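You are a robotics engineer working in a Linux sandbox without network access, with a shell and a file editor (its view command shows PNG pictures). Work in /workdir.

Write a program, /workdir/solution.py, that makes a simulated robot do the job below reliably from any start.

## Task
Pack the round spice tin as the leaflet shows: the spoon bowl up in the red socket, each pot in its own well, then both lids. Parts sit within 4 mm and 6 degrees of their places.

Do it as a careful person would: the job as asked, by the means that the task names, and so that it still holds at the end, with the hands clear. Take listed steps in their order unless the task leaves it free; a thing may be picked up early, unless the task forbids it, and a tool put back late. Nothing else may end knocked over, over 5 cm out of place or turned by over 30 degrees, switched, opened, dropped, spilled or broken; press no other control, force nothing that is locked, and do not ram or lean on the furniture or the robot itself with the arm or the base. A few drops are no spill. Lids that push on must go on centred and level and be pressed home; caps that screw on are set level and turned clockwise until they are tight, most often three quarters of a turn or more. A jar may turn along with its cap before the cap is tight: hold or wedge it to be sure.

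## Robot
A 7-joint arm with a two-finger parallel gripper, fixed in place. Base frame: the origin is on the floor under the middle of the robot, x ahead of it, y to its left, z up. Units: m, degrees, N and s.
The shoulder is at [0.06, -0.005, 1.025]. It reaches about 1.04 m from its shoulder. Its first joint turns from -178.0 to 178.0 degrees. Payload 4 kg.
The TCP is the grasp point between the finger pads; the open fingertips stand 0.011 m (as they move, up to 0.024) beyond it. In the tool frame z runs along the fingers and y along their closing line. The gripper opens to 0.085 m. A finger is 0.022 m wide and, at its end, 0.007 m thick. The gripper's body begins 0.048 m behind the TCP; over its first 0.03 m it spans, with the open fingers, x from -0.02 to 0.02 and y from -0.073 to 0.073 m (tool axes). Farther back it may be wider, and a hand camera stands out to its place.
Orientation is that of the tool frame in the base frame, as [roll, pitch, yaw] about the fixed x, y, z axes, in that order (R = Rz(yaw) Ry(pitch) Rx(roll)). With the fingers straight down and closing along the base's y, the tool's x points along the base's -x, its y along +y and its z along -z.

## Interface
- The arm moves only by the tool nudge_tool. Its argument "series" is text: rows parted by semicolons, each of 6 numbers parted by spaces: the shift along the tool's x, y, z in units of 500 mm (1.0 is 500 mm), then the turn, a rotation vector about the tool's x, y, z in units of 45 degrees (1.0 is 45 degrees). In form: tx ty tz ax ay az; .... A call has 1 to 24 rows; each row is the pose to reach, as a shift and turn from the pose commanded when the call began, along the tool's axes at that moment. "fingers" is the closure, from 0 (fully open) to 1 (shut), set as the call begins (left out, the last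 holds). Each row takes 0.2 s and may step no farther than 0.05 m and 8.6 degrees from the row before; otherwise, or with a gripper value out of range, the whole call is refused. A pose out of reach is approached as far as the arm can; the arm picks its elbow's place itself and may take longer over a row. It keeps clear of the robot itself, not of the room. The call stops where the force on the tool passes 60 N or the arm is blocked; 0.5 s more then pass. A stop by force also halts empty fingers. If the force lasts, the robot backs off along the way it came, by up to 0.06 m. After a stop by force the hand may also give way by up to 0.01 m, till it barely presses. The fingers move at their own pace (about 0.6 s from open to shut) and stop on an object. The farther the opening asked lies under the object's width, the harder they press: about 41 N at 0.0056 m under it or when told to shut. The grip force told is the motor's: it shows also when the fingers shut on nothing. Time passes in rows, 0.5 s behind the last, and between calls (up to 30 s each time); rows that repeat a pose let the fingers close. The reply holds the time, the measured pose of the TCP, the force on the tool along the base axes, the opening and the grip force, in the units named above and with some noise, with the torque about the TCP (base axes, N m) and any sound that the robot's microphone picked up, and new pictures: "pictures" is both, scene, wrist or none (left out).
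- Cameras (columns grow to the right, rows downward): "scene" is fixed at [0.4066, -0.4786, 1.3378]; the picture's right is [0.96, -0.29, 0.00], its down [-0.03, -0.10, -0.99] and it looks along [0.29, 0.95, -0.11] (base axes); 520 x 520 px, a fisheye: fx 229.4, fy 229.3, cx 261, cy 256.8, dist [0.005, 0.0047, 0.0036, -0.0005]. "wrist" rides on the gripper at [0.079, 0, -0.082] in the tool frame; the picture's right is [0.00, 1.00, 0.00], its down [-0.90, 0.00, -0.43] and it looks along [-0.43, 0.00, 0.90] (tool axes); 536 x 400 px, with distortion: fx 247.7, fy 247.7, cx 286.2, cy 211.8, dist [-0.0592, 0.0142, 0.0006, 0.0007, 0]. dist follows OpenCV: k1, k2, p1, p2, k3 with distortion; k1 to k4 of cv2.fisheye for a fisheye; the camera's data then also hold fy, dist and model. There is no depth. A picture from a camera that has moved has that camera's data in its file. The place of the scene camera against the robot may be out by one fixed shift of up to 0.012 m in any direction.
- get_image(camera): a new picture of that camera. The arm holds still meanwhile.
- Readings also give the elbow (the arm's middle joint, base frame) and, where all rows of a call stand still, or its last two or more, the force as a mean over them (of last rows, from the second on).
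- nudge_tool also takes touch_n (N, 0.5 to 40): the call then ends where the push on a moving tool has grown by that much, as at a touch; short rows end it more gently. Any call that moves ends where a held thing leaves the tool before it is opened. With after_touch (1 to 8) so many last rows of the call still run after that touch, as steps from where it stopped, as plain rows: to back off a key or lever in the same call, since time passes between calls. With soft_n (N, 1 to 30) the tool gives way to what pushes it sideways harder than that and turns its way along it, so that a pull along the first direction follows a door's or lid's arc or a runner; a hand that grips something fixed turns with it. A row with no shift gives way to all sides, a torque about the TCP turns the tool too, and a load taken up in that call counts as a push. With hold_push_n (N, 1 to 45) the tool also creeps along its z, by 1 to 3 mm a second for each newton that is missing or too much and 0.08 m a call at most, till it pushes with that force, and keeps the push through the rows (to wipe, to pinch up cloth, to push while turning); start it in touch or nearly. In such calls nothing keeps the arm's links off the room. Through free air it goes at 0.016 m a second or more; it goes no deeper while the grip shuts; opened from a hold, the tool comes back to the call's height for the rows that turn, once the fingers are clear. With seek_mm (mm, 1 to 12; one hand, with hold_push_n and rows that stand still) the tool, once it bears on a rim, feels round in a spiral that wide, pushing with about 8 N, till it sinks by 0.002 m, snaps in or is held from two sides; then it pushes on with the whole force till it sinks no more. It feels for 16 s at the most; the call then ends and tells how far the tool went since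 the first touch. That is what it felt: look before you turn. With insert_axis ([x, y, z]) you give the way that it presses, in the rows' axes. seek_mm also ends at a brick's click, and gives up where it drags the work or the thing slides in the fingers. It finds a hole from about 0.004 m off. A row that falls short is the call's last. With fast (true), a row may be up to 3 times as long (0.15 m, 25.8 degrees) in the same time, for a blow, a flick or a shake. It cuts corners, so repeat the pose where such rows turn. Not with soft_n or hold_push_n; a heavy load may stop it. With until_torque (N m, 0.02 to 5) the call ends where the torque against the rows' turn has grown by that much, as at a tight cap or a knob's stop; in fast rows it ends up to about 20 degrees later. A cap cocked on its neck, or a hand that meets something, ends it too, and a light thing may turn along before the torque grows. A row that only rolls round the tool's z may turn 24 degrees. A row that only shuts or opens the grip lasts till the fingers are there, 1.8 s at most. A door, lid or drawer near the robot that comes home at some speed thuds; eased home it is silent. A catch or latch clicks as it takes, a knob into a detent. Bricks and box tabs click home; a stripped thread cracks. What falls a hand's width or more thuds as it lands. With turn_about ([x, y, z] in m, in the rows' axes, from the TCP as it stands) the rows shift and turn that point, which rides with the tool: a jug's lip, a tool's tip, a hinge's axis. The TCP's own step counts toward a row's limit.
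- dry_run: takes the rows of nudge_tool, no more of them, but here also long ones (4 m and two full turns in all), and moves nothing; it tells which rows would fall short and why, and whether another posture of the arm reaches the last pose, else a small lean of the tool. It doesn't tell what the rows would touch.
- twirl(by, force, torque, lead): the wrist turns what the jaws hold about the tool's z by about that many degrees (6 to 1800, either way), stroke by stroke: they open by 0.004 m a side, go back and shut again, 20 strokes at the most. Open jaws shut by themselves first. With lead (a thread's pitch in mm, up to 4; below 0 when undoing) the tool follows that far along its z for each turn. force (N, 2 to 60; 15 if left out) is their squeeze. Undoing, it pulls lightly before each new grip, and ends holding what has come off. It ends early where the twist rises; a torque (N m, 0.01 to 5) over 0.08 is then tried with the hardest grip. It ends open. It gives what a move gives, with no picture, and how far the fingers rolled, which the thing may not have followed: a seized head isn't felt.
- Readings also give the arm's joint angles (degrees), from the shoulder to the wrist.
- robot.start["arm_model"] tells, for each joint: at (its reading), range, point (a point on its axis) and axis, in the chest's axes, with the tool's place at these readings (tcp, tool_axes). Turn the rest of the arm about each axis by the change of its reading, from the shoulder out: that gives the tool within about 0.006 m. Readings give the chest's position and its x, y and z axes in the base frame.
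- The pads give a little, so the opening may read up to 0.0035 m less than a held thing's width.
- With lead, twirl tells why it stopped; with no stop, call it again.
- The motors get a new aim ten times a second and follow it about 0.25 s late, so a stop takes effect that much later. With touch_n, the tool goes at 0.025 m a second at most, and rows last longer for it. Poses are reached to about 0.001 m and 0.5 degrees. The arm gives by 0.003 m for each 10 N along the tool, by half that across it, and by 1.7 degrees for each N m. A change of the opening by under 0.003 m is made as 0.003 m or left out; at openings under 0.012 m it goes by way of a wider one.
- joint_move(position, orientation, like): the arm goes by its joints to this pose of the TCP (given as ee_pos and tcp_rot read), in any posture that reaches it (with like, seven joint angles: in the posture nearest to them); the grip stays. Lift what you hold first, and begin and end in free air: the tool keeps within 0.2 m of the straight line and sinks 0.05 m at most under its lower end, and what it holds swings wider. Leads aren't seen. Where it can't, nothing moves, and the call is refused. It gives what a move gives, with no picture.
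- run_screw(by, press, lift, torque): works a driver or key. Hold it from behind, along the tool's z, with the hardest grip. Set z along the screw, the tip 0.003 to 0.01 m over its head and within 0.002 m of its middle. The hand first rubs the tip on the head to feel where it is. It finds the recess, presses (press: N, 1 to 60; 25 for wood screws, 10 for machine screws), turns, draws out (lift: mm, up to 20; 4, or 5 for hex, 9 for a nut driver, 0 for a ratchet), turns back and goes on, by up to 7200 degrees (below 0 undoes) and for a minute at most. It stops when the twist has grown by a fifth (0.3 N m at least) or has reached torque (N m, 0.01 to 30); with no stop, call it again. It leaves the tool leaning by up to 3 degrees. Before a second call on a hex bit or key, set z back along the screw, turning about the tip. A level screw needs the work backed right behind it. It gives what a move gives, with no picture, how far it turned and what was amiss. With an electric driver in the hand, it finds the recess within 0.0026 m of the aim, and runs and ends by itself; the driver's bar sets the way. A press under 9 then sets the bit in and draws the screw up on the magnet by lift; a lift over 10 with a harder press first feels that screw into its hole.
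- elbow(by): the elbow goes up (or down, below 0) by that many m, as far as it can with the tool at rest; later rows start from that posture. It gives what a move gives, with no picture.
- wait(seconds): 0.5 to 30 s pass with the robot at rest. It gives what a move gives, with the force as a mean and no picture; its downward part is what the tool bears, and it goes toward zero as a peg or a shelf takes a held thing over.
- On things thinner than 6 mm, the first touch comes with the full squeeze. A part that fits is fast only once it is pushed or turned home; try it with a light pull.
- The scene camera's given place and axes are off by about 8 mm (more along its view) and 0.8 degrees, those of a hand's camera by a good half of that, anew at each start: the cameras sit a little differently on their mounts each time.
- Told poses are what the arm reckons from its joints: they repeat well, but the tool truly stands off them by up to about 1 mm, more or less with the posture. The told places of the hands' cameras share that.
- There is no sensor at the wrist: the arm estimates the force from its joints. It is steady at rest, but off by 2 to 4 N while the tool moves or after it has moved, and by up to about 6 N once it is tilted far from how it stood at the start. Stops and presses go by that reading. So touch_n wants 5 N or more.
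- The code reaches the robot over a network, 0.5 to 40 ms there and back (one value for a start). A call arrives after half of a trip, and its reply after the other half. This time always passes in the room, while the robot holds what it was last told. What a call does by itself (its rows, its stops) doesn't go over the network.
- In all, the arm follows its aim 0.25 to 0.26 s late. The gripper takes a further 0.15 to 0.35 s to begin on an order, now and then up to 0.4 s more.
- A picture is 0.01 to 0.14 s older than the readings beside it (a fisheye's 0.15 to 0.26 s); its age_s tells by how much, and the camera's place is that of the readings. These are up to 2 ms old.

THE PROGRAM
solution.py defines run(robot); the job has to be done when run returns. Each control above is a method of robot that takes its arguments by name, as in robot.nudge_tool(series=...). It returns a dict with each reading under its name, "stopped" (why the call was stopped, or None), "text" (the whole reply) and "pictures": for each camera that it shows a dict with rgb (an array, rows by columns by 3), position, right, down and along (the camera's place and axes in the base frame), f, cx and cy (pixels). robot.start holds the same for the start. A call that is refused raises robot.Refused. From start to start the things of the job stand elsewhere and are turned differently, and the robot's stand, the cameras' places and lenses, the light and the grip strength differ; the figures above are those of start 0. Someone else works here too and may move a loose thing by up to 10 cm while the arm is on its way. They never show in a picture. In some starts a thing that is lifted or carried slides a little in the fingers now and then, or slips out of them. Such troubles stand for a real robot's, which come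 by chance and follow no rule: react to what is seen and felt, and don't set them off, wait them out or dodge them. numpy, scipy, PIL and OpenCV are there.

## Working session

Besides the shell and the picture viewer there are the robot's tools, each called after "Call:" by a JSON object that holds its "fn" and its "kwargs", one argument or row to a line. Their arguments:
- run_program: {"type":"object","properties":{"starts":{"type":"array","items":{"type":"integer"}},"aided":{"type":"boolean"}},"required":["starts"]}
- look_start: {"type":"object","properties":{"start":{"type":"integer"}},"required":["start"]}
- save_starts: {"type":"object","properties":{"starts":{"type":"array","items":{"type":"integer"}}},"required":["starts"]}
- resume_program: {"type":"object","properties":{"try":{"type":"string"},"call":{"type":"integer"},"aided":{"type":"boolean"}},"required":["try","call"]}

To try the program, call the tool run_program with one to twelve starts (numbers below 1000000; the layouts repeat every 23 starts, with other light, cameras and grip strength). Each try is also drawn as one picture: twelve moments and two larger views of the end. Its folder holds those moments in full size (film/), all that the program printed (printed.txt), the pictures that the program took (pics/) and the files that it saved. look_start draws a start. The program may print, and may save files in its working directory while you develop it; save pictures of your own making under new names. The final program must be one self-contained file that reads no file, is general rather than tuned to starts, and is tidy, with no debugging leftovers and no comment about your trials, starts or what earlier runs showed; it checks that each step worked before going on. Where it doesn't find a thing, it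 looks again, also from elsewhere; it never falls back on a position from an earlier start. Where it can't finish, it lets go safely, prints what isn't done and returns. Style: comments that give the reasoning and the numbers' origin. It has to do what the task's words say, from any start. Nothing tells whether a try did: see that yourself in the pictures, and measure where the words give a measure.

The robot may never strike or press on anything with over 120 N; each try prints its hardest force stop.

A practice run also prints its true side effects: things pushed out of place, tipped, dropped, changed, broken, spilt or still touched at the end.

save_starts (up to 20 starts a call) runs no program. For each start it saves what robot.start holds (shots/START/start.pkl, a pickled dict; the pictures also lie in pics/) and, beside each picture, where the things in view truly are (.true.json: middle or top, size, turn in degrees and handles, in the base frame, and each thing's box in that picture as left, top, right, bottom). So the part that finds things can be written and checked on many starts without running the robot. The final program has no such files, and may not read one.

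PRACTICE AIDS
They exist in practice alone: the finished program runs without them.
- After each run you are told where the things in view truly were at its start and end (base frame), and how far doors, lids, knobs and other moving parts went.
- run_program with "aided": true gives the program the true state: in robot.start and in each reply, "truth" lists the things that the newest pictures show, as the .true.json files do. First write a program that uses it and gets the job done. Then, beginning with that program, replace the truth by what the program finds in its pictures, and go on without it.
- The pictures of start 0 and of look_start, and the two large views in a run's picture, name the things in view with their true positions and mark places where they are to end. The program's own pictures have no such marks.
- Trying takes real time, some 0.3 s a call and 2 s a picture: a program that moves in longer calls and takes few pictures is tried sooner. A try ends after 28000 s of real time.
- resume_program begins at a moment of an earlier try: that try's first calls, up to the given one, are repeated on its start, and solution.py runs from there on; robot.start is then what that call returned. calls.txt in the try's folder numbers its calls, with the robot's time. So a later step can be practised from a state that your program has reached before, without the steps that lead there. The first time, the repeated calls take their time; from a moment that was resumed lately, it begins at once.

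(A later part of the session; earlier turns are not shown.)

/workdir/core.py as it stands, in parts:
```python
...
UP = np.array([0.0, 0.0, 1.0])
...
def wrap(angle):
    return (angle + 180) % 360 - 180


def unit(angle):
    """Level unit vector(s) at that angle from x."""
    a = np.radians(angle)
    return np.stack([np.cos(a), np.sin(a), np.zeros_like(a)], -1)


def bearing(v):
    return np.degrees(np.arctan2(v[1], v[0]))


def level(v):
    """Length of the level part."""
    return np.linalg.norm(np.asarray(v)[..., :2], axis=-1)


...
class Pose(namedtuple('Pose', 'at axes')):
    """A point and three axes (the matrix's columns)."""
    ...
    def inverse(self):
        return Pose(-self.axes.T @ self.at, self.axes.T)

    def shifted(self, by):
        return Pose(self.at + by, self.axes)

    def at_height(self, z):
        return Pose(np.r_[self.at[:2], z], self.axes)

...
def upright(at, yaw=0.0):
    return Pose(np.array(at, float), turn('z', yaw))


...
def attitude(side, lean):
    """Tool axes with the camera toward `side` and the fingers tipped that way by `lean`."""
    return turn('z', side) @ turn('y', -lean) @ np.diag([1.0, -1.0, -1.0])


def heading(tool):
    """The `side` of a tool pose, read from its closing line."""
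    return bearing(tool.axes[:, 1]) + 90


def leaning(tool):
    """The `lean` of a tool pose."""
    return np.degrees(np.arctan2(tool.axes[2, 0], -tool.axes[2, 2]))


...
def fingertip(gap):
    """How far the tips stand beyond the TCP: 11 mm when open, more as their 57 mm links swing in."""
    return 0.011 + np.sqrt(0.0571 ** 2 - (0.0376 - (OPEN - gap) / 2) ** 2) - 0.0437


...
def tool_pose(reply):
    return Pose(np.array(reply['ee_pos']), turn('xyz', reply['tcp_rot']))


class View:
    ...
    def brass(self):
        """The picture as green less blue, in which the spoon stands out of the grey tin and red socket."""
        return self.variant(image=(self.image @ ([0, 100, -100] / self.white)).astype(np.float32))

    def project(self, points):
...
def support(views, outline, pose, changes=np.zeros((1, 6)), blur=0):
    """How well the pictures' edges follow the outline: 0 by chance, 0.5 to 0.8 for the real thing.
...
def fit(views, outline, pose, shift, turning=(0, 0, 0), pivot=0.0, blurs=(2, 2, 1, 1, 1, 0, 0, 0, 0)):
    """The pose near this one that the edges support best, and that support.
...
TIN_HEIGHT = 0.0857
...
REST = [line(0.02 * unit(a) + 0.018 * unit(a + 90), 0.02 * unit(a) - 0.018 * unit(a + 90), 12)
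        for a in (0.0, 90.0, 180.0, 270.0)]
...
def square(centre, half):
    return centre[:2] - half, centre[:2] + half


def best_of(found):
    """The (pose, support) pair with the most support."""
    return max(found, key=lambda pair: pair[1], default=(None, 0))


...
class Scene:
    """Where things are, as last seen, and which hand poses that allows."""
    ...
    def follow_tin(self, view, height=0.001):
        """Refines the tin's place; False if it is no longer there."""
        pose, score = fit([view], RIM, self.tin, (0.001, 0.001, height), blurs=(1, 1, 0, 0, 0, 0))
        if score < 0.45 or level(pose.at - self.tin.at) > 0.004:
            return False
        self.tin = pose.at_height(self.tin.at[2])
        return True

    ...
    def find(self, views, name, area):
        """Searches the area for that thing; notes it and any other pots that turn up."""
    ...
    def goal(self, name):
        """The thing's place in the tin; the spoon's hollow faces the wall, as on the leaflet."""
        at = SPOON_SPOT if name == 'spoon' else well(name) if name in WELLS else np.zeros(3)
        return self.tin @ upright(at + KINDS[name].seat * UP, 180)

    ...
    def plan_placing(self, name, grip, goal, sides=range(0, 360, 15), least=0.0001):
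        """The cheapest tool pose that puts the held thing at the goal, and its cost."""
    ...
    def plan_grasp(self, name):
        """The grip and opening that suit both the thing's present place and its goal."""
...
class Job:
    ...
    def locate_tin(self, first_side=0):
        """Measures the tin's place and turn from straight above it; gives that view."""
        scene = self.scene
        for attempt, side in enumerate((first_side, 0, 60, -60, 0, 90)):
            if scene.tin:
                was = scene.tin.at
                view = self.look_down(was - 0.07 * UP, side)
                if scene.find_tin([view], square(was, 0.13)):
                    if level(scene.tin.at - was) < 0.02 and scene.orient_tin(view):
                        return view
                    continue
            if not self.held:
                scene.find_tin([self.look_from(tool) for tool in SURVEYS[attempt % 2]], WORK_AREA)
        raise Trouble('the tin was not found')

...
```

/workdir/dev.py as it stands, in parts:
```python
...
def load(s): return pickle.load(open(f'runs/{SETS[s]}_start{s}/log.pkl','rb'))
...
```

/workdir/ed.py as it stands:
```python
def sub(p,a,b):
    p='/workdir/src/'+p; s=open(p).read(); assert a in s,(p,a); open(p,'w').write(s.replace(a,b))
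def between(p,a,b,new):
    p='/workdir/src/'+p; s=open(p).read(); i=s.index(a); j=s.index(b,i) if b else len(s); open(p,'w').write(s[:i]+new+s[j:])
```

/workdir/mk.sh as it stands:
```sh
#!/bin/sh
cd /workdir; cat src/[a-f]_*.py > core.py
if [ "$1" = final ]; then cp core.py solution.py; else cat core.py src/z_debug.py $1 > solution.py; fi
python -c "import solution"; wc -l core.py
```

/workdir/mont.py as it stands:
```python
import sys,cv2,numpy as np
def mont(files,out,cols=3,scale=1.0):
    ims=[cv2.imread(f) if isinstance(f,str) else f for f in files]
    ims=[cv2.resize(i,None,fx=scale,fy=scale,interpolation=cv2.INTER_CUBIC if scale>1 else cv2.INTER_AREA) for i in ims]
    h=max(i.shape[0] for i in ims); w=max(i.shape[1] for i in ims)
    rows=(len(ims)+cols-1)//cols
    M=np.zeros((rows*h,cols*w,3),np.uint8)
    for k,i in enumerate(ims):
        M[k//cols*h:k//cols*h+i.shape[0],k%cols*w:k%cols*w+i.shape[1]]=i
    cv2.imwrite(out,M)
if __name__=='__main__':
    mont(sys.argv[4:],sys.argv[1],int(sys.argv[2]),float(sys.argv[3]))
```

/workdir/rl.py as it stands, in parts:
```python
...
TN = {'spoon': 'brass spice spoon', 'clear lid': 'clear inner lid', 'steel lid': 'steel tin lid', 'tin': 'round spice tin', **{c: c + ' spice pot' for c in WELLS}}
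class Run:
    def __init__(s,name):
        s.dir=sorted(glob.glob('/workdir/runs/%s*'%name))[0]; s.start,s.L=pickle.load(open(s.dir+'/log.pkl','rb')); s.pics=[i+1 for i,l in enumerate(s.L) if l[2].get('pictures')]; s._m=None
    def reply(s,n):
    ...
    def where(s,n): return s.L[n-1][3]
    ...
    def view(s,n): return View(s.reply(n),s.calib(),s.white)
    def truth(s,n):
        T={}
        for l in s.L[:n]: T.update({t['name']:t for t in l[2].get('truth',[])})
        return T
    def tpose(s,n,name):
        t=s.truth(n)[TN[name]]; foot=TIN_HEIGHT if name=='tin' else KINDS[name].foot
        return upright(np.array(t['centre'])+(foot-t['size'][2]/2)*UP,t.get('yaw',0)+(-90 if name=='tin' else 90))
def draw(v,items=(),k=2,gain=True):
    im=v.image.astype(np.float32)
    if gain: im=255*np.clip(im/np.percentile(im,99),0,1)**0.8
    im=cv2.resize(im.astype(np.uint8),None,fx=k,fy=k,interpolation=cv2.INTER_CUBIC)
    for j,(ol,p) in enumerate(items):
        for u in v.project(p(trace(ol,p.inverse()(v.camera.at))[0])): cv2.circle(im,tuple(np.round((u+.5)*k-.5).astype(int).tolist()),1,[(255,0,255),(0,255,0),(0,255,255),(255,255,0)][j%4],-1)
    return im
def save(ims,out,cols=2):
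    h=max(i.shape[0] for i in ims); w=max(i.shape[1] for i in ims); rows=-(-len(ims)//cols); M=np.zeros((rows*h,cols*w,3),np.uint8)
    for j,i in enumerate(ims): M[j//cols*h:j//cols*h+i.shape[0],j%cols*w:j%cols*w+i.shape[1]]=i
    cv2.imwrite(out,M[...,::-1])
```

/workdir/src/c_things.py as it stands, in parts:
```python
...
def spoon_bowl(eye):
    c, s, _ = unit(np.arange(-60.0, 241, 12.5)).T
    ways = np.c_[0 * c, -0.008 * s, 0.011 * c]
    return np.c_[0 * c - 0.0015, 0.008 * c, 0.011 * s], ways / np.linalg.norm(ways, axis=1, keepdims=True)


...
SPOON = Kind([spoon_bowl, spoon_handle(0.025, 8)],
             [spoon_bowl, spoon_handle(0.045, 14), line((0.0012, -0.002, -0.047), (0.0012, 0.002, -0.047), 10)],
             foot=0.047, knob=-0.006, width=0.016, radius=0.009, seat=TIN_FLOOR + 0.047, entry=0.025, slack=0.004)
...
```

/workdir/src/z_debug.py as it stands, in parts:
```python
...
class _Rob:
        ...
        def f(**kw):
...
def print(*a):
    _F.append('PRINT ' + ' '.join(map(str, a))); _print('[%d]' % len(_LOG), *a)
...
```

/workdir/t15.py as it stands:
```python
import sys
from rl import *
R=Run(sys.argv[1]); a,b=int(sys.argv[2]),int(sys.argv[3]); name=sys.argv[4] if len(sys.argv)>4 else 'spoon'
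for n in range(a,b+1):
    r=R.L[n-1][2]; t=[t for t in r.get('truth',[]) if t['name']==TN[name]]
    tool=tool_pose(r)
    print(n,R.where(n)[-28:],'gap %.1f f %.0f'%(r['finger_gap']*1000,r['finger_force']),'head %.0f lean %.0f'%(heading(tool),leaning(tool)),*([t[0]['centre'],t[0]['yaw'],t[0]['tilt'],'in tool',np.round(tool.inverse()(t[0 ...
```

```bash
cd /workdir && cat > t16.py <<'EOF'
import sys
from rl import *
for d in sorted(sum([glob.glob('/workdir/runs/%s*'%a) for a in sys.argv[1:]],[])):
    name=d.split('/')[-1]; R=Run(name); cur=[]
    for n,l in enumerate(R.L):
        r=l[2]; t=[t for t in r.get('truth',[]) if t['name']==TN['spoon']]
        if not t or 'ee_pos' not in r: continue
        tool=tool_pose(r); q=tool.inverse()(t[0]['centre'])
        if r['finger_force']>5 and np.linalg.norm(q)<0.05 and abs(leaning(tool))<30:
            if not cur: t0=r['time_s']; h0=heading(tool); f=r['finger_force']; g=r['finger_gap']
            cur.append('%d%s'%((t[0]['yaw']-heading(tool)+180)%180-90,'' if r['finger_gap']>0.01 else '!')); t1=r['time_s']; h1=heading(tool)
        elif cur:
            print(name[:11].ljust(12),'%dN %.1f %2ds turn %4d:'%(f,g*1000,t1-t0,wrap(h1-h0)),' '.join(cur)); cur=[]
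EOF
python t16.py 013 014 015 016; python - <<'EOF'
import json
d=json.load(open('/workdir/shots/0/pics/000_wrist.true.json'))
print(json.dumps(d)[:3000])
EOF
```

```text
013_start0   40N 15.9 14s turn    0: 0 0 0 0 0 0 0 0
013_start2   30N 16.1 17s turn  175: 0 0 -2 -2 -2 -2 -2 -2
013_start7   40N 15.9  7s turn    0: -1 -1 -1 -1
013_start7   40N 15.9 14s turn    0: 0 0 0 0 0 0 0 0
014_start1   36N 15.9 14s turn   -4: -1 -1 -1 -1 -1 -1 -1 -1
014_start10  32N 16.0 14s turn    0: 0 0 0 0 0 0 -1 -1
014_start11  40N 14.8 14s turn   -1: -2 -1 -1 -2 -2 -2 -1 -1
014_start11  39N 14.8  0s turn    0: 25
014_start12  23N 16.0 14s turn    0: 0 0 0 0 0 0 0 0
014_start13  23N 16.0 14s turn    0: 0 0 0 0 0 0 0 0
014_start14  38N 14.7 14s turn   -1: -1 -1 0 -1 -1 -1 -1 -1
014_start15  37N 14.9 14s turn    0: -1 -1 -1 0 -1 -1 0 -1
014_start16  27N 16.0 14s turn   -2: -1 -1 -2 -2 -2 -2 -2 -1
014_start3   33N 16.0 15s turn   93: 0 0 0 0 0 0 0 0
014_start4   25N 16.0 14s turn   -2: -1 -1 -1 -1 -1 -1 -1 -2
014_start6   25N 16.0 14s turn    0: 0 0 0 0 0 0 0 0
014_start8   37N 16.0 14s turn    0: -1 -1 -1 -1 -1 -1 -1 -1
015_start1   36N 15.9 14s turn   -4: 0 0 0 -1 -1 -1 -1 -1
015_start1   36N 15.9 13s turn    0: -2 -2 -2 -3 -3 -3 -2 -3
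015_start1   36N 15.9 13s turn    0: -2 -2 -2 -2 -2 -2 -3 -2
015_start1   37N 15.9 13s turn    1: -2 -2 -2 -2 -2 -2 -2 -2
015_start1   37N 15.9 13s turn    1: -1 -1 -1 -1 -1 -1 -1 -1
015_start1   36N 15.9 13s turn    0: 0 0 0 0 0 0 0 0
015_start1   36N 15.9 13s turn    0: -1 -1 0 0 0 0 0 0
015_start1   36N 15.9 13s turn    0: 0 0 0 0 0 0 0 0
015_start1   36N 15.9 13s turn    0: 0 0 0 0 0 0 0 0
015_start10  32N 16.0 14s turn    0: 0 0 -1 -1 -1 -1 0 -1
015_start10  32N 16.0 13s turn    0: -3 -3 -4 -3 -3 -3 -4 -4
015_start10  32N 16.0 13s turn    1: -3 -3 -3 -3 -3 -3 -3 -3
015_start10  31N 16.0 13s turn    1: -2 -2 -2 -2 -2 -2 -2 -3
015_start10  31N 16.0 13s turn    0: -1 -1 -1 -2 -2 -2 -2 -2
015_start10  31N 16.0 13s turn    0: -1 -1 -1 -1 -1 -1 -1 -1
015_start10  31N 16.0 13s turn    0: -2 -2 -1 -2 -1 -1 -1 -1
015_start10  31N 16.0 13s turn    0: -1 -1 -1 -2 -1 -1 -1 -1
015_start10  32N 15.7 13s turn    1: -2 -2 -1 -2 -1 -1 -1 -2
015_start13  24N 16.0 14s turn    0: 0 0 0 0 0 0 0 0
015_start13  23N 16.0 13s turn    0: -1 -1 -1 -1 -1 -1 -1 -2
015_start13  24N 16.0  0s turn    0: -1
015_start17  43N 14.8  3s turn   -1: -1 -1 88!
015_start2   30N 16.1 17s turn  174: -1 -1 -1 -2 -2 -2 -2 -2
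015_start2   29N 15.5 13s turn    0: -3 -3 -3 -3 -3 -3 -3 -3
015_start2   29N 16.1 13s turn    1: -2 -2 -2 -2 -2 -2 -2 -2
015_start2   29N 16.1 13s turn    2: -2 -2 -3 -3 -3 -3 -2 -2
015_start2   29N 16.1 13s turn    1: 0 0 0 0 -1 -1 -1 -11
015_start2   30N 15.5 13s turn    4: -11 -12 -12 -12 -12 -12 -12 -89!
015_start9   42N 14.9 14s turn   -1: -3 -3 -2 -2 -3 -3 -2 -3
015_start9   42N 14.9 13s turn    1: -3 -3 -3 -3 -2 -2 -2 -3
015_start9   42N 14.9 13s turn    1: -2 -2 -2 -2 -2 -2 -2 -2
015_start9   42N 14.9 13s turn    1: -2 -2 -2 -2 -2 -2 -1 -2
015_start9   42N 14.9 13s turn    0: -2 -2 -2 -2 -2 -2 -2 -2
015_start9   42N 14.9 13s turn    0: -3 -3 -2 -3 -3 -3 -3 -3
015_start9   43N 14.9 13s turn    1: -6 -6 -6 -7 -7 -7 -6 -6
015_start9   42N 14.9 13s turn    2: -7 -7 -6 -7 -7 -7 -7 -8
015_start9   42N 14.3 13s turn    3: -10 -10 -10 -10 -10 -10 -10 -10
016_start13  23N 15.6 14s turn    0: 0 0 0 0 0 0 0 0
016_start13  23N 15.6  4s turn   12: 0 0 0 0
016_start17  42N 14.4 14s turn    0: -1 -1 -1 -1 -1 -1 -1 -1
016_start17  42N 14.8  2s turn    0: -2 -2 -2
016_start17  42N 14.8  5s turn  -18: -2 -2 -3 -3
016_start17  43N 14.8  6s turn  125: 0 0 0
016_start17  43N 14.8 74s turn   31: 0 0 0 0 0 0 1 1 1 1 1 1 0 0 0 0 0 0 0 0 0 0 0 0 0 0 0 0 0 0 0 0 0 0 -84! -82! -85!
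016_start17  40N 4.8  0s turn    0: -80!
016_start17  39N 4.8  0s turn    0: -85!
016_start17  40N 4.8  0s turn    0: -84!
016_start2   29N 15.5 17s turn  174: -2 -2 -7 -6 -6 -6 -6 -7
016_start2   27N 4.7  0s turn    0: -89!
016_start2   26N 4.7  0s turn    0: -89!
016_start2   26N 4.7  0s turn    0: -89!
016_start9   42N 14.9 14s turn    0: 0 0 0 0 0 0 0 0
016_start9   43N 14.9  2s turn    0: 0 0 0
016_start9   42N 14.9  5s turn   13: 0 0 0 0
{"time_s": 0.0, "things": [{"name": "round spice tin", "centre": [0.568, 0.124, 0.832], "size": [0.192, 0.192, 0.086], "yaw": -90.0, "tilt": 0, "foot_top_z": [0.789, 0.875], "box": [174, 182, 301, 307]}, {"name": "white spice pot", "centre": [0.642, 0.279, 0.816], "size": [0.051, 0.051, 0.055], "yaw": -90.0, "tilt": 0, "foot_top_z": [0.789, 0.844], "box": [315, 255, 346, 288]}, {"name": "yellow spice pot", "centre": [0.518, -0.028, 0.816], "size": [0.051, 0.051, 0.055], "yaw": -90.0, "tilt": 0, "foot_top_z": [0.789, 0.844], "box": [132, 196, 171, 231]}, {"name": "red spice pot", "centre": [0.47, 0.366, 0.816], "size": [0.051, 0.051, 0.055], "yaw": 100.0, "tilt": 0, "foot_top_z": [0.789, 0.844], "box": [373, 165, 413, 203]}, {"name": "green spice pot", "centre": [0.494, 0.279, 0.816], "size": [0.051, 0.051, 0.055], "yaw": -90.0, "tilt": 0, "foot_top_z": [0.789, 0.844], "box": [319, 180, 355, 216]}, {"name": "brown spice pot", "centre": [0.638, 0.356, 0.816], "size": [0.051, 0.051, 0.055], "yaw": -90.0, "tilt": 0, "foot_top_z": [0.789, 0.844], "box": [355, 252, 375, 285]}, {"name": "black spice pot", "centre": [0.568, 0.274, 0.816], "size": [0.051, 0.051, 0.055], "yaw": -90.0, "tilt": 0, "foot_top_z": [0.789, 0.844], "box": [315, 220, 347, 255]}, {"name": "orange spice pot", "centre": [0.568, 0.351, 0.816], "size": [0.051, 0.051, 0.055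], "yaw": -90.0, "tilt": 0, "foot_top_z": [0.789, 0.844], "box": [357, 219, 392, 254]}, {"name": "brass spice spoon", "centre": [0.618, -0.029, 0.822], "size": [0.016, 0.005, 0.058], "yaw": -90.0, "tilt": 2, "foot_top_z": [0.793, 0.851], "box": [151, 260, 167, 276]}, {"name": "clear inner lid", "centre": [0.568, 0.504, 0.798], "size": [0.184, 0.184, 0.019], "yaw": -90.0, "tilt": 0, "foot_top_z": [0.789, 0.808], "box": [402, 183, 503, 271]}, {"name": "steel tin lid", "centre": [0.564, -0.218, 0.807], "size": [0.194, 0.194, 0.036], "yaw": -119.0, "tilt": 0, "foot_top_z": [0.789, 0.825], "box": [7, 183, 115, 276]}, {"name": "long blue board", "centre": [0.568, 0.144, 0.784], "size": [0.92, 0.22, 0.009], "yaw": -90.0, "tilt": 0, "foot_top_z": [0.78, 0.789], "box": [-4, 172, 522, 278]}, {"name": "spoon rest", "centre": [0.618, -0.028, 0.8], "size": [0.04, 0.04, 0.022], "yaw": -90.0, "tilt": 0, "foot_top_z": [0.789, 0.811], "box": [152, 246, 174, 269]}, {"name": "spice leaflet", "centre": [0.78, 0.34, 0.913], "size": [0.42, 0.193, 0.265], "yaw": -90.0, "tilt": 0, "foot_top_z": [0.78, 1.045], "box": [249, 275, 499, 431]}]}
```

```bash
cd /workdir && grep -nE "^(8[0-9]|9[0-9]|10[01]) " runs/015_start2/full.txt | cut -c1-170 | sed -n 3,24p; python t15.py 015_start2 82 89;  python t15.py 016_start2 16 34
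```

```text
160:82 place><lambda>>feel t178.0 [0.602, 0.1899, 0.8889] gap16.1 F[0.1, 0.0, 0.3]   
161:83 place>move t179.1 [0.6021, 0.1901, 0.8893] gap16.1 F[0.2, -0.1, 0.4]   PIC
166:84 place>move t180.1 [0.6023, 0.1909, 0.8861] gap16.1 F[0.7, -0.1, 0.2]   
167:85 place><lambda>>feel t182.4 [0.6026, 0.1904, 0.8603] gap15.5 F[0.2, 0.3, 0.1]   
168:86 place>let_go>fingers t184.3 [0.6025, 0.1904, 0.8603] gap23.6 F[0.3, -0.2, 0.0]   
169:87 place>let_go>lift>move t185.8 [0.6019, 0.1904, 0.9225] gap23.6 F[-0.4, 0.2, -0.8]   
170:88 move t187.7 [0.6019, 0.1905, 0.9224] gap85.3 F[-0.4, 0.3, -0.8]   PIC
177:89 pick>move t189.0 [0.6031, 0.191, 0.9635] gap27.9 F[-0.3, -1.9, -0.3]   
178:90 pick>move t190.5 [0.6019, 0.1897, 0.8891] gap27.9 F[-0.6, -1.4, 0.4]   PIC
181:91 pick>move t191.5 [0.6023, 0.1908, 0.8819] gap27.9 F[0.0, -0.4, 0.6]   
182:92 pick>feel t193.6 [0.6018, 0.1917, 0.8593] gap27.9 F[0.3, -1.2, 0.2]   
183:93 pick>grip>fingers t195.7 [0.6018, 0.1917, 0.8593] gap15.5 F[0.3, -1.4, 0.2]   
184:94 pick>lift>move t197.6 [0.602, 0.1913, 0.9639] gap15.5 F[-0.6, 0.9, -0.1]   
185:95 place>line_up>move t198.7 [0.6023, 0.1916, 0.9628] gap15.5 F[-0.2, 1.5, -1.1]   PIC
190:96 place>move t199.7 [0.6013, 0.1903, 0.9645] gap15.5 F[-0.3, 1.5, -0.5]   
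191:97 place><lambda>>feel t204.8 [0.6015, 0.1915, 0.8892] gap15.5 F[-0.3, -1.6, 1.3]   
192:98 place>move t205.9 [0.6016, 0.1914, 0.8895] gap15.5 F[-0.2, -1.6, 1.3]   PIC
197:99 place>move t206.9 [0.6018, 0.1888, 0.8862] gap15.5 F[0.0, -2.0, 0.7]   
198:100 place><lambda>>feel t209.2 [0.6019, 0.1895, 0.8602] gap4.7 F[3.0, -0.7, 1.5]   
200:101 recover>fingers t211.1 [0.602, 0.1895, 0.8602] gap23.9 F[0.1, -0.6, 0.0]   
82 place><lambda>>feel gap 16.1 f 30 head 176 lean -5 [0.608, 0.189, 0.851] 85.0 0 in tool [-2.7 -0.2 38.3]
83 place>move gap 16.1 f 30 head 176 lean -5 [0.608, 0.189, 0.852] 85.0 0 in tool [-2.6 -0.5 37.7]
84 place>move gap 16.1 f 30 head 176 lean -6 [0.609, 0.191, 0.849] 85.0 1 in tool [-2.7  0.7 37.6]
85 place><lambda>>feel gap 15.5 f 30 head 176 lean -6 [0.608, 0.19, 0.823] 75.0 1 in tool [-1.5  0.1 37.7]
86 place>let_go>fingers gap 23.6 f 0 head 176 lean -7 [0.608, 0.19, 0.822] 70.0 1 in tool [-1.1  0.1 38.7]
87 place>let_go>lift>move gap 23.6 f 0 head 176 lean -6 [0.608, 0.19, 0.822] 70.0 1 in tool [  5.1   0.3 100.6]
88 move gap 85.3 f 0 head 176 lean -6 [0.608, 0.19, 0.822] 70.0 1 in tool [  5.1   0.2 100.5]
89 pick>move gap 27.9 f 0 head 176 lean -5 [0.608, 0.19, 0.822] 70.0 1 in tool [  7.9   0.3 141.4]
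16 _until>pick>move gap 38.4 f 0 head 2 lean -5 [0.618, 0.021, 0.822] -90.0 2 in tool [-0.8 -0.8 56.7]
17 _until>pick>feel gap 38.4 f 0 head 2 lean -5 [0.618, 0.021, 0.822] -90.0 2 in tool [-3.4 -0.9 31.7]
18 _until>pick>grip>fingers gap 15.5 f 29 head 2 lean -5 [0.618, 0.021, 0.822] -90.0 3 in tool [-3.3 -0.9 31.7]
19 _until>pick>lift>move gap 15.5 f 30 head 2 lean -5 [0.619, 0.02, 0.927] -90.0 3 in tool [-2.7 -0.8 31.6]
20 _until>place>line_up>move gap 15.2 f 30 head 176 lean -5 [0.609, 0.189, 0.926] 79.0 4 in tool [-3.1 -1.6 31.7]
21 _until>place>move gap 15.2 f 30 head 177 lean -6 [0.608, 0.19, 0.927] 80.0 0 in tool [-2.5 -1.9 31.3]
22 _until>place>feel gap 15.2 f 30 head 177 lean -6 [0.608, 0.19, 0.855] 80.0 0 in tool [-2.2 -1.5 31.7]
23 _until>place>move gap 15.2 f 30 head 177 lean -6 [0.608, 0.19, 0.855] 80.0 0 in tool [-2.3 -1.5 31.8]
24 _until>place>move gap 15.2 f 30 head 177 lean -6 [0.609, 0.19, 0.853] 80.0 1 in tool [-3.2 -1.2 31.2]
25 _until>place>feel gap 15.2 f 30 head 177 lean -6 [0.608, 0.19, 0.828] 79.0 0 in tool [-1.8 -2.  31.8]
26 _until>place>let_go>fingers gap 23.2 f 0 head 177 lean -6 [0.608, 0.191, 0.822] 72.0 4 in tool [-1.2 -1.3 37.9]
27 until>place>let_go>lift>move gap 23.2 f 0 head 177 lean -6 [0.608, 0.191, 0.822] 72.0 4 in tool [  5.5  -6.3 101.8]
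28 on>locate_tin>look_down>move gap 84.9 f 0 head 23 lean 13 [0.608, 0.191, 0.822] 72.0 4 in tool [ 93.1  36.  151.3]
29 _until>settle_spoon>move gap 84.9 f 0 head 176 lean -10 [0.608, 0.191, 0.822] 72.0 4 in tool [ 11.9   2.6 100.3]
30 _until>settle_spoon>move gap 23.2 f 0 head 176 lean -10 [0.608, 0.191, 0.822] 72.0 4 in tool [ 11.5  -0.1 100.5]
31 _until>settle_spoon>move gap 23.2 f 0 head 176 lean -10 [0.608, 0.191, 0.822] 72.0 4 in tool [ 3.   0.2 52.5]
32 _until>settle_spoon>feel gap 23.2 f 0 head 176 lean -10 [0.608, 0.191, 0.822] 72.0 4 in tool [-0.4  0.4 33.8]
33 il>settle_spoon>grip>fingers gap 4.7 f 27 head 176 lean -10 [0.607, 0.191, 0.822] -3.0 3 in tool [ 0.8  0.6 34. ]
34 _until>recover>fingers gap 12.1 f 0 head 176 lean -10 [0.607, 0.191, 0.822] -3.0 2 in tool [ 0.5  0.5 34. ]
```

```bash
cd /workdir && cat > t17.py <<'EOF'
import sys
from rl import *
# each release of the spoon in the socket: before and after, in the tin's frame
for d in sorted(sum([glob.glob('/workdir/runs/%s*'%a) for a in sys.argv[1:]],[])):
    name=d.split('/')[-1]; R=Run(name); prev=None; out=[]
    for n,l in enumerate(R.L):
        r=l[2]; T={t['name']:t for t in r.get('truth',[])}
        if TN['spoon'] not in T or 'ee_pos' not in r: continue
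        t=T[TN['spoon']]
        if prev and prev[0]['finger_force']>5 and r['finger_force']<1:
            tin=R.tpose(n+1,'tin'); f=lambda t:(tin.inverse()(t['centre'])*1000-(78,0,-52.7),t['tilt'],wrap(t['yaw']-bearing(tin.axes[:,0])-90))
            a,b=f(prev[1]),f(t)
            if level(b[0])<6: out.append('(%.0f %.0f %.0f t%d y%.0f>%.0f %.0f t%d y%.0f)'%(*a[0],a[1],wrap(2*a[2])/2,*b[0][:2],b[1],wrap(2*b[2])/2))
        prev=r,t
    print(name.ljust(12),' '.join(out))
EOF
python t17.py 013 014 015 016
```

```text
013_start0   (-0 -0 9 t1 y0>1 -0 t0 y-1) (1 -0 0 t0 y-1>1 -0 t0 y-1) (1 -0 0 t0 y-1>1 -0 t0 y-1) (1 -0 0 t0 y-1>1 -0 t0 y-1) (1 -0 0 t0 y-1>1 -0 t0 y-1) (1 -0 0 t0 y-1>1 -0 t0 y-1)
013_start2   (-1 1 12 t1 y-2>0 0 t0 y-5) (0 0 0 t0 y-5>0 0 t0 y-5) (0 0 0 t0 y-5>0 0 t0 y-5) (0 0 0 t0 y-5>0 0 t0 y-5) (0 0 0 t0 y-5>0 0 t0 y-5) (0 0 0 t0 y-5>0 0 t0 y-5) (0 0 0 t0 y-5>0 0 t0 y-5) (0 0 0 t0 y-5>0 0 t0 y-5) (0 0 0 t0 y-5>0 0 t0 y-5) (0 0 0 t0 y-5>0 0 t0 y-5)
013_start7   (-1 -0 13 t1 y0>-1 1 t5 y2) (-1 1 0 t5 y2>-1 1 t5 y2) (-1 1 0 t5 y2>-1 1 t5 y2) (-1 1 0 t5 y2>-1 1 t5 y2) (-1 1 0 t5 y2>-1 1 t5 y2)
014_start1   (-1 -1 2 t1 y-1>-3 0 t7 y-1) (-3 0 0 t7 y-1>-3 0 t7 y-1) (-3 0 0 t7 y-1>-3 0 t7 y-1) (-3 0 0 t7 y-1>-3 0 t7 y-1) (-4 0 0 t7 y-1>-4 0 t7 y-1) (-4 0 0 t7 y-1>-4 0 t7 y-1) (-4 0 0 t7 y-1>-4 0 t7 y-1) (-4 0 0 t7 y-1>-4 0 t7 y-1) (-4 0 0 t7 y-1>-4 0 t7 y-1) (-4 0 0 t7 y-1>-4 0 t7 y-1)
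014_start10  (-0 -0 1 t0 y-1>1 -0 t0 y-1) (1 -0 0 t0 y-1>1 -0 t0 y-1) (1 -0 0 t0 y-1>1 -0 t0 y-1) (1 -0 0 t0 y-1>1 -0 t0 y-1) (1 -0 0 t0 y-1>1 -0 t0 y-1) (1 -0 0 t0 y-1>1 -0 t0 y-1) (1 -0 0 t0 y-1>1 -0 t0 y-1) (1 -0 0 t0 y-1>1 -0 t0 y-1)
014_start11  (-1 -0 4 t1 y-1>0 -1 t2 y-4) (0 -1 0 t2 y-4>0 -1 t2 y-4) (0 -1 0 t2 y-4>0 -1 t2 y-4) (0 -1 0 t2 y-4>0 -1 t2 y-4) (0 -1 0 t2 y-4>0 -1 t2 y-4) (0 -1 0 t2 y-4>0 -1 t2 y-4) (0 -1 0 t2 y-4>0 -1 t2 y-4) (0 -1 0 t2 y-4>0 -1 t2 y-4)
014_start12  (-1 -0 1 t1 y0>2 -0 t4 y0) (2 -0 0 t4 y0>2 -0 t4 y0) (2 -0 0 t4 y0>2 -0 t4 y0) (2 -0 0 t4 y0>2 -0 t4 y0) (2 -0 0 t4 y0>2 -0 t4 y0) (2 -0 0 t4 y0>2 -0 t4 y0) (2 -0 0 t4 y0>2 -0 t4 y0) (2 -0 0 t4 y0>2 -0 t4 y0)
014_start13  (-1 1 2 t2 y0>-0 1 t2 y0) (-0 1 0 t2 y0>-0 1 t2 y0) (-0 1 0 t2 y0>-0 1 t2 y0) (-0 1 0 t2 y0>-0 1 t2 y0)
014_start14  (-1 1 2 t1 y-1>-0 -1 t4 y-2) (-1 -1 0 t4 y-1>-1 -1 t4 y-1) (-1 -1 0 t4 y-1>-1 -1 t4 y-1) (-1 -1 0 t4 y-1>-1 -1 t4 y-1) (-1 -1 0 t4 y-1>-1 -1 t4 y-1)
014_start15  (-1 0 2 t2 y-1>-0 -1 t4 y-1) (-0 -1 0 t4 y-1>-0 -1 t4 y-1) (-0 -1 0 t4 y-1>-0 -1 t4 y-1) (-0 -1 0 t4 y-1>-0 -1 t4 y-1) (-0 -1 0 t4 y-1>-0 -1 t4 y-1) (-0 -1 0 t4 y-1>-0 -1 t4 y-1)
014_start16  (-2 -0 2 t1 y-2>-0 1 t3 y-4) (-0 1 0 t3 y-4>-0 1 t3 y-4) (-0 1 0 t3 y-4>-0 1 t3 y-4) (-0 1 0 t3 y-4>-0 1 t3 y-4) (-0 1 0 t3 y-4>-0 1 t3 y-4)
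014_start3   (0 -0 2 t1 y0>-1 -1 t4 y0) (-1 -1 0 t4 y0>-1 -1 t4 y0) (-1 -1 0 t4 y0>-1 -1 t4 y0) (-1 -1 0 t4 y0>-1 -1 t4 y0) (-1 -1 0 t4 y0>-1 -1 t4 y0) (-1 -1 0 t4 y0>-1 -1 t4 y0) (-1 -1 0 t4 y0>-1 -1 t4 y0) (-1 -1 0 t4 y0>-1 -1 t4 y0)
014_start4   (-1 -0 3 t2 y-3>-3 -0 t7 y-4) (-3 -0 0 t7 y-4>-3 -0 t7 y-4) (-3 -0 0 t7 y-4>-3 -0 t7 y-4) (-3 -0 0 t7 y-4>-3 -0 t7 y-4) (-3 -0 0 t7 y-4>-3 -0 t8 y-4) (-3 -0 0 t8 y-4>-3 -0 t8 y-4) (-3 -0 0 t8 y-4>-3 -0 t8 y-4) (-3 -0 0 t8 y-4>-3 -0 t8 y-4) (-3 -0 0 t8 y-4>-3 -0 t8 y-4) (-3 -0 0 t8 y-4>-3 -0 t8 y-4)
014_start6   (-1 -0 3 t1 y0>1 1 t2 y0) (1 1 0 t2 y0>1 1 t2 y0) (1 1 0 t2 y0>1 1 t2 y0) (1 1 0 t2 y0>1 1 t2 y0) (1 1 0 t2 y0>1 1 t2 y0) (1 1 0 t2 y0>1 1 t2 y0) (1 1 0 t2 y0>1 1 t2 y0) (1 1 0 t2 y0>1 1 t2 y0) (0 1 0 t2 y0>0 1 t2 y0)
014_start8   (-1 -0 3 t0 y-1>-3 -0 t5 y-1) (-3 -0 0 t5 y-1>-3 -0 t5 y-1) (-3 -0 0 t5 y-1>-3 -0 t5 y-1) (-3 -0 0 t5 y-1>-3 -0 t5 y-1) (-3 -0 0 t5 y-1>-3 -0 t5 y-1) (-3 -0 0 t5 y-1>-3 -0 t5 y-1) (-3 -0 0 t5 y-1>-3 -0 t5 y-1)
015_start1   (0 -1 2 t0 y-1>1 -0 t0 y-2) (0 -1 0 t1 y-3>0 0 t2 y-3) (1 1 2 t0 y-3>1 1 t0 y-4) (2 1 0 t1 y-3>1 1 t0 y-3) (0 -1 2 t2 y-1>1 1 t0 y-2) (-1 0 0 t0 y-1>0 0 t0 y-2) (0 0 2 t1 y-1>0 0 t0 y-1) (0 0 0 t0 y-1>0 0 t0 y-1) (1 1 2 t1 y0>1 1 t0 y0)
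015_start10  (1 -0 0 t1 y-1>1 -0 t0 y0) (-1 1 2 t1 y-4>-0 -0 t2 y-5) (-0 -0 0 t2 y-4>1 -0 t0 y-4) (1 -0 2 t1 y-3>1 -0 t0 y-3) (1 1 0 t1 y-3>1 -0 t0 y-3) (1 -0 1 t1 y-2>1 -0 t0 y-2) (1 -0 0 t1 y-2>1 -0 t1 y-2) (-0 1 2 t1 y-2>-1 -1 t4 y-3) (-0 -0 3 t1 y-2>1 -0 t0 y-3)
015_start13  (1 -0 2 t1 y-1>1 -1 t0 y0) (1 -0 0 t2 y-3>1 -0 t2 y-3)
015_start17  (-2 -3 105 t7 y89>3 3 t11 y48)
015_start2   (1 1 2 t1 y-2>1 1 t0 y-2) (1 1 0 t1 y-3>-1 1 t4 y-3) (0 0 6 t1 y-2>1 1 t0 y-4) (0 1 0 t1 y-2>0 -1 t2 y-2) (0 0 1 t1 y-11>0 0 t1 y-16) (-2 0 1 t4 y-90>-1 1 t2 y-90)
015_start9   (1 -0 2 t0 y-3>1 -0 t1 y-3) (-0 -0 2 t1 y-3>1 -0 t0 y-3) (-0 -0 0 t1 y-3>-0 1 t1 y-3) (-0 -0 2 t1 y-2>1 -0 t0 y-2) (-0 -0 0 t1 y-2>1 1 t0 y-2) (1 1 2 t0 y-3>1 1 t0 y-5) (1 -0 1 t1 y-7>1 1 t0 y-9) (-0 -0 1 t0 y-8>1 1 t0 y-11) (-0 -0 1 t1 y-11>1 2 t4 y-15)
016_start13  (1 -0 5 t0 y0>1 -0 t0 y1)
016_start17  (1 -0 6 t2 y-1>-0 -1 t3 y-2) (-0 -0 1 t1 y-2>1 -1 t0 y-4)
016_start2   (0 0 6 t0 y-7>0 1 t4 y-14) (-1 1 0 t3 y-89>-1 1 t2 y-89) (-1 1 0 t2 y-89>-1 1 t2 y-89) (-1 1 0 t2 y-89>-1 1 t2 y-89) (-1 1 0 t2 y-89>-1 1 t2 y-89) (-1 1 0 t2 y-89>-1 1 t4 y-89)
016_start9   (1 -0 6 t2 y0>-3 -0 t9 y0) (-0 0 1 t3 y0>1 1 t0 y0)
```

```bash
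cd /workdir && cp -r src src_v2 && python - <<'EOF'
from ed import *
between('c_things.py','def spoon_bowl(eye):','def spoon_handle','''def spoon_bowl(eye):
    """A flat ellipsoid beside the handle's axis. Its outline is that of a ball, stretched."""
    middle, size = np.array([-0.0015, 0, 0]), np.array([0.0015, 0.008, 0.011])
    sight = (eye - middle) / size
    across = np.cross(UP, sight) / level(sight)
    upward = np.cross(sight, across) / np.linalg.norm(sight)
    c, s, _ = unit(np.arange(-60.0, 241, 12.5)).T[:, :, None]       # the handle joins below
    ways = size * (c * upward - s * across)
    return middle + size * (c * across + s * upward), ways / np.linalg.norm(ways, axis=1, keepdims=True)


''')
EOF
./mk.sh
cat > t18.py <<'EOF'
import sys
from rl import *
ims=[]
for d in sorted(sum([glob.glob('/workdir/runs/%s*'%a) for a in sys.argv[1:]],[])):
    name=d.split('/')[-1]; R=Run(name+'' if name[-2:-1]!='t' else name); R.dir=d; R.start,R.L=pickle.load(open(d+'/log.pkl','rb')); R.pics=[i+1 for i,l in enumerate(R.L) if l[2].get('pictures')]
    k=0
    for n in R.pics:
        if 'settle_spoon>move' not in R.where(n) or 'locate' in R.where(n): continue
        k+=1
        if k>4: break
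        v=R.view(n); sc=Scene(); sc.tin=R.tpose(n,'tin'); sc.follow_tin(v); g=sc.goal('spoon'); t=R.truth(n)[TN['spoon']]
        q=sc.tin.inverse()(t['centre'])*1000-(78,0,-52.7); o=[]; P=[]
        for yaw in (0,45,90,-45,-90):
            p,s=fit([v.brass()],SPOON.outline,g.shifted(0.0016*g.axes[:,0])@upright((0,0,0),yaw),(0.0012,0.0012,0),(4,4,10),-0.022)
            b=sc.tin.inverse()(p.at)*1000-(78,0,0); o.append('%.2f(%.1f %.1f t%.0f y%.0f)'%(s,b[0],b[1],p.tilt,wrap(bearing(p.axes[:,0])-bearing(g.axes[:,0])))); P.append((p,s))
        print(name,n,np.round(q),'t%d y%.0f'%(t['tilt'],wrap(t['yaw']-bearing(sc.tin.axes[:,0])-90)),*o)
        if level(q)<6:
            u=v.project(g.at).astype(int); im=draw(v,[(SPOON.outline,best_of(P)[0])],3); ims.append(im[max(0,3*u[1]-130):3*u[1]+130,max(0,3*u[0]-110):3*u[0]+110])
save(ims[:12],'v/a.png',6)
EOF
python t18.py 016
```

```text
1278 core.py
016_start13 29 [ 1. -1.  0.] t0 y1 0.57(1.4 -0.4 t2 y2) 0.49(1.3 -0.3 t3 y5) 0.20(-2.9 1.7 t6 y109) 0.48(1.3 -0.3 t2 y-6) 0.12(-2.7 5.3 t14 y-86)
016_start13 41 [-115.  156.    6.] t36 y7 0.09(-0.8 4.7 t4 y-6) 0.06(-0.9 1.2 t2 y45) 0.02(1.4 -4.1 t5 y97) 0.07(-1.5 0.9 t3 y-44) 0.00(1.0 -4.2 t4 y-70)
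016_start13 65 [-115.  156.    6.] t36 y7 0.06(0.3 -2.8 t5 y-2) 0.12(1.0 0.5 t5 y53) 0.04(-2.2 -0.2 t5 y93) 0.07(0.2 -3.3 t5 y-47) 0.00(-1.2 -3.1 t3 y-70)
016_start13 92 [-115.  156.    6.] t36 y7 0.07(-1.3 1.2 t4 y12) 0.08(-0.3 -0.7 t2 y37) 0.03(-2.2 2.9 t6 y80) 0.07(-1.7 -0.4 t3 y-33) 0.03(0.3 -2.6 t7 y-94)
016_start17 29 [-0. -1.  0.] t3 y-2 0.60(-1.0 -1.1 t4 y-3) 0.54(-0.9 -1.1 t6 y3) 0.21(-5.1 1.6 t12 y111) 0.51(-0.9 -0.6 t5 y-10) 0.23(-5.8 4.5 t11 y-76)
016_start17 39 [ 2. -1.  0.] t0 y-4 0.52(2.1 -0.4 t1 y-4) 0.45(2.0 -0.2 t4 y-1) 0.18(-1.6 2.1 t9 y109) 0.46(2.1 -0.2 t4 y-12) 0.17(-2.4 -3.8 t10 y-105)
016_start17 51 [-126.  189.  -31.] t88 y-156 0.16(-0.9 4.6 t2 y-2) 0.18(-3.6 4.6 t7 y62) 0.18(-4.0 4.0 t6 y85) 0.11(-1.5 4.1 t2 y-43) 0.12(-0.4 -4.6 t2 y-88)
016_start17 107 [-152.  177.   -8.] t79 y89 0.10(-2.6 -0.3 t7 y8) 0.07(-0.2 -0.5 t2 y32) 0.03(1.1 3.5 t4 y81) 0.08(-3.0 -1.4 t9 y-28) 0.20(-3.9 -6.3 t5 y-94)
016_start2 29 [0. 1. 0.] t4 y-14 0.61(2.1 2.8 t2 y-12) 0.34(1.4 4.3 t7 y54) 0.22(-1.4 4.3 t4 y114) 0.61(2.2 2.9 t2 y-18) 0.21(-3.9 -1.3 t9 y-91)
016_start2 37 [-1.  1.  0.] t2 y-89 0.32(-2.0 -1.6 t8 y-28) 0.48(-3.1 0.4 t5 y70) 0.50(-3.7 -0.5 t6 y85) 0.44(-4.9 0.7 t6 y-88) 0.56(-4.1 1.9 t5 y-96)
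016_start2 55 [-1.  1.  0.] t2 y-89 0.30(-0.1 0.3 t2 y-12) 0.54(-3.2 0.7 t6 y68) 0.55(-3.8 -0.6 t8 y88) 0.45(-4.4 0.4 t9 y-90) 0.63(-3.8 2.0 t7 y-96)
016_start2 67 [-1.  1.  0.] t2 y-89 0.31(-1.3 -1.5 t8 y-18) 0.46(-3.0 0.6 t5 y66) 0.50(-3.4 -0.3 t10 y84) 0.41(-5.6 0.5 t11 y-63) 0.55(-3.6 2.0 t8 y-97)
016_start9 29 [-3.  1.  0.] t9 y0 0.46(-5.6 0.2 t10 y1) 0.42(-5.8 0.4 t6 y5) 0.10(1.1 7.6 t12 y97) 0.40(-6.0 0.1 t7 y-4) 0.10(1.6 -6.5 t11 y-101)
016_start9 31 [-3.  1.  0.] t9 y0 0.56(-5.4 0.3 t11 y1) 0.52(-5.5 0.6 t12 y7) 0.09(2.3 7.5 t11 y97) 0.45(-5.5 0.3 t11 y-4) 0.14(0.3 -8.6 t15 y-106)
016_start9 50 [-3.  1.  0.] t9 y0 0.50(-5.4 0.5 t10 y-1) 0.45(-5.8 0.7 t8 y3) 0.11(-0.8 8.2 t18 y92) 0.47(-5.5 0.5 t8 y-7) 0.16(0.9 -7.9 t11 y-110)
016_start9 78 [-2.  1.  0.] t9 y0 0.53(-5.4 0.5 t11 y0) 0.44(-5.4 0.0 t10 y4) 0.12(1.0 8.7 t18 y101) 0.42(-5.4 0.5 t10 y-3) 0.07(2.0 -7.1 t13 y-102)
```

View /workdir/v/a.png

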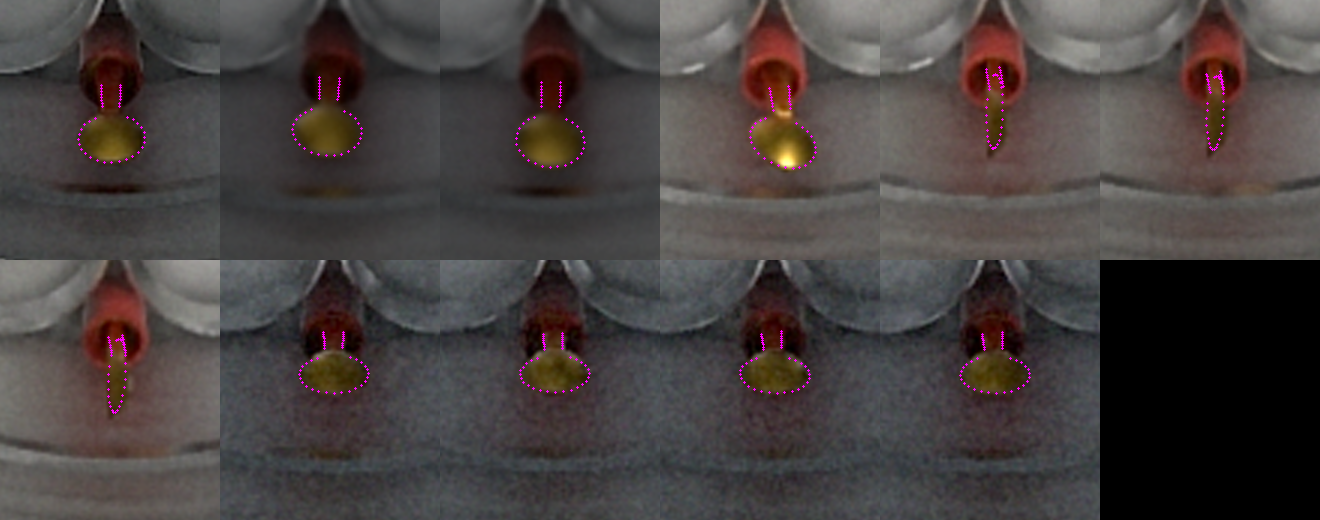

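```bash
cd /workdir && python - <<'EOF'
s=open('rl.py').read()
s=s.replace("s.dir=sorted(glob.glob('/workdir/runs/%s*'%name))[0];","s.dir=sorted(glob.glob('/workdir/runs/%s'%name) or glob.glob('/workdir/runs/%s*'%name))[0];")
s+='''def runs(*prefixes):
    for d in sorted(sum([glob.glob('/workdir/runs/%s*'%a) for a in prefixes],[])): yield d.split('/')[-1],Run(d.split('/')[-1])
'''
open('rl.py','w').write(s)
EOF
cat > t19.py <<'EOF'
import sys
from rl import *
E=[]
for name,R in runs(*sys.argv[1:]):
    n=next(n for n in R.pics if R.where(n).endswith('pick>move')); m=R.pics[R.pics.index(n)-1]
    a,b=R.view(m),R.view(n); sc=Scene(); sc.tin=R.tpose(n,'tin'); t=R.tpose(n,'spoon'); tr=R.truth(n)
    if not sc.find([a],'spoon',square(t.at,0.13)): print(name,'not found'); continue
    k=sc.poses['spoon']; e=lambda p:(wrap(2*(bearing(p.axes[:,0])-bearing(t.axes[:,0])))/2)
    r2,s2=fit([a,b],REST,k.at_height(0.811),0.001,(0,0,1),blurs=(1,0,0,0,0))
    o=[e(k),e(r2)]; S=[]
    for V in ([a,b],[a.brass(),b.brass()],[b.brass()]):
        p,s=fit(V,SPOON.outline,k,(0.0015,0.0015,0),(0,0,2)); o.append(e(p)); S.append((round(support(V[-1:],SPOON.outline,p)[0],2),np.round((p.at-t.at)[:2]*1000,1)))
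    print(name,np.round(o,1),tr[TN['spoon']]['yaw'],tr['spoon rest']['yaw'],*S[0],*S[1]); E.append(o)
print(np.mean(E,0),np.std(E,0))
EOF
python t19.py 013 014 016
```

```text
013_start0 [-0.2 -0.2 -0.4 -0.6 -0.9] -90.0 -90.0 0.69 [-0.3 -0.5] 0.29 [-1.5  0.2]
013_start2 [ 0.3  0.2  1.7 -0.7 -2.5] -90.0 -90.0 0.68 [-0.1 -0.8] 0.38 [ 0.4 -0.1]
013_start7 [-0.4 -0.3  0.4 -2.2 -2.1] -90.0 -90.0 0.68 [-0.1 -0.7] 0.39 [ 0.  -0.3]
014_start1 [-0.1  0.   0.4 -0.4 -0.6] -90.0 -90.0 0.62 [-0.1 -0.5] 0.31 [-0.4 -0.7]
014_start10 [-0.2 -0.1  0.3  1.6 -0.5] -90.0 -90.0 0.67 [ 0.4 -0.9] 0.36 [ 1.1 -0.9]
014_start11 [-0.1  0.   2.1 -1.8 -1.4] -90.0 -90.0 0.6 [-0.9 -0.2] 0.27 [-0.1 -0.1]
014_start12 [ 0.  -0.1  1.3  0.  -1.4] -90.0 -90.0 0.69 [ 0.3 -0.1] 0.26 [ 0.  -0.1]
014_start13 [-0.  -0.1 -0.4 -0.2 -0.5] -90.0 -90.0 0.71 [-0.1 -1.5] 0.32 [ 0.2 -1.6]
014_start14 [ 0.1  0.   1.2 -1.  -0.9] -90.0 -90.0 0.69 [ 0.2 -1.4] 0.49 [ 1.  -1.1]
014_start15 [0.1 0.1 1.6 0.8 0. ] -90.0 -90.0 0.65 [ 0.1 -0.3] 0.33 [-1.4  0.1]
014_start16 [ 0.   0.2  3.6 -0.3 -0.1] -90.0 -90.0 0.59 [-2.1 -0.2] 0.33 [-0.7 -0.1]
014_start3 [ 0.1  0.   0.3  0.3 -0.5] -90.0 -90.0 0.63 [ 0.7 -0.5] 0.35 [ 0.  -0.3]
014_start4 [-0.3 -0.1  1.6 -2.3 -0.9] -90.0 -90.0 0.47 [-2.8 -0.2] 0.31 [-1.3 -0.1]
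014_start6 [ 0.1 -0.1  1.2 -1.9 -1.7] -90.0 -90.0 0.71 [-0.6 -1. ] 0.3 [ 0.7 -0.1]
014_start8 [ 0.3  0.1  1.   0.4 -0.1] -90.0 -90.0 0.69 [-0.6 -0.3] 0.26 [ 0.8 -0.6]
016_start13 [-0.4 -0.2 -0.2 -1.4 -0.7] -90.0 -90.0 0.72 [-0.2 -1.4] 0.29 [ 0.2 -1.5]
016_start17 [-0.1  0.   0.4 -0.2 -0.1] -90.0 -90.0 0.65 [-0.5 -0.9] 0.35 [-0.4 -0.8]
016_start2 [ 0.1 -0.   1.4 -0.7 -1.5] -90.0 -90.0 0.67 [-0.2 -0.8] 0.42 [ 0.3 -0.2]
016_start9 [-0.   0.   0.2 -0.3 -0. ] -90.0 -90.0 0.64 [-0.   0.4] 0.32 [-0.7 -0.1]
[-0.04 -0.02  0.94 -0.57 -0.87] [0.2  0.13 0.96 0.99 0.71]
```

```bash
cd /workdir && cat > t7b.py <<'EOF'
from rl import *
import json,core
from collections import Counter
L=[]
for s in range(23):
    T={}
    for c in ('scene','wrist'):
        d=json.load(open(f'shots/{s}/pics/000_{c}.true.json')); T.update({t['name']:t for t in d['things']})
    t=T[TN['tin']]; b=np.array(T['long blue board']['centre']) if 'long blue board' in T else np.array([round((t['centre'][0]-0.018)*20)/20+0.018,round((t['centre'][1]-0.024)*20)/20+0.044])
    L.append((t,b))
for depth in (0.006,0.0075,0.009,0.0105):
  for off in (0.0055,0.0065):
    core.grip_pose=lambda kind,side,lean:(lambda axes:Pose(-axes@(-off,0,fingertip(kind.width)-depth),axes))(attitude(side,lean))
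    C=Counter()
    for t,b in L:
        sc=Scene(); sc.tin=upright(np.r_[t['centre'][:2],0.789+TIN_HEIGHT],t['yaw']-90); sc.leaflet=upright((b[0]+0.13,b[1]+0.19,0.78))
        sc.poses['spoon']=upright((b[0]+0.05,b[1]-0.172,0.84),0)
        g,gap=sc.plan_grasp('spoon'); tl,c=sc.plan_placing('spoon',g,sc.goal('spoon'))
        C['L%.0f drop %.1f'%(leaning(g),1000*((tl@g.inverse()).at-sc.goal('spoon').at)[2])]+=1
    print(depth,off,dict(C))
EOF
python t7b.py
```

```text
0.006 0.0055 {'L-5 drop 1.5': 16, 'L0 drop 4.5': 7}
0.006 0.0065 {'L0 drop 1.5': 23}
0.0075 0.0055 {'L-10 drop 1.5': 16, 'L0 drop 5.5': 7}
0.0075 0.0065 {'L0 drop 3.5': 23}
0.009 0.0055 {'L-5 drop 2.5': 16, 'L0 drop 7.5': 7}
0.009 0.0065 {'L-10 drop 1.5': 16, 'L0 drop 4.5': 7}
0.0105 0.0055 {'L-5 drop 4.5': 21, 'L0 drop 8.5': 2}
0.0105 0.0065 {'L-10 drop 1.5': 16, 'L0 drop 6.5': 7}
```

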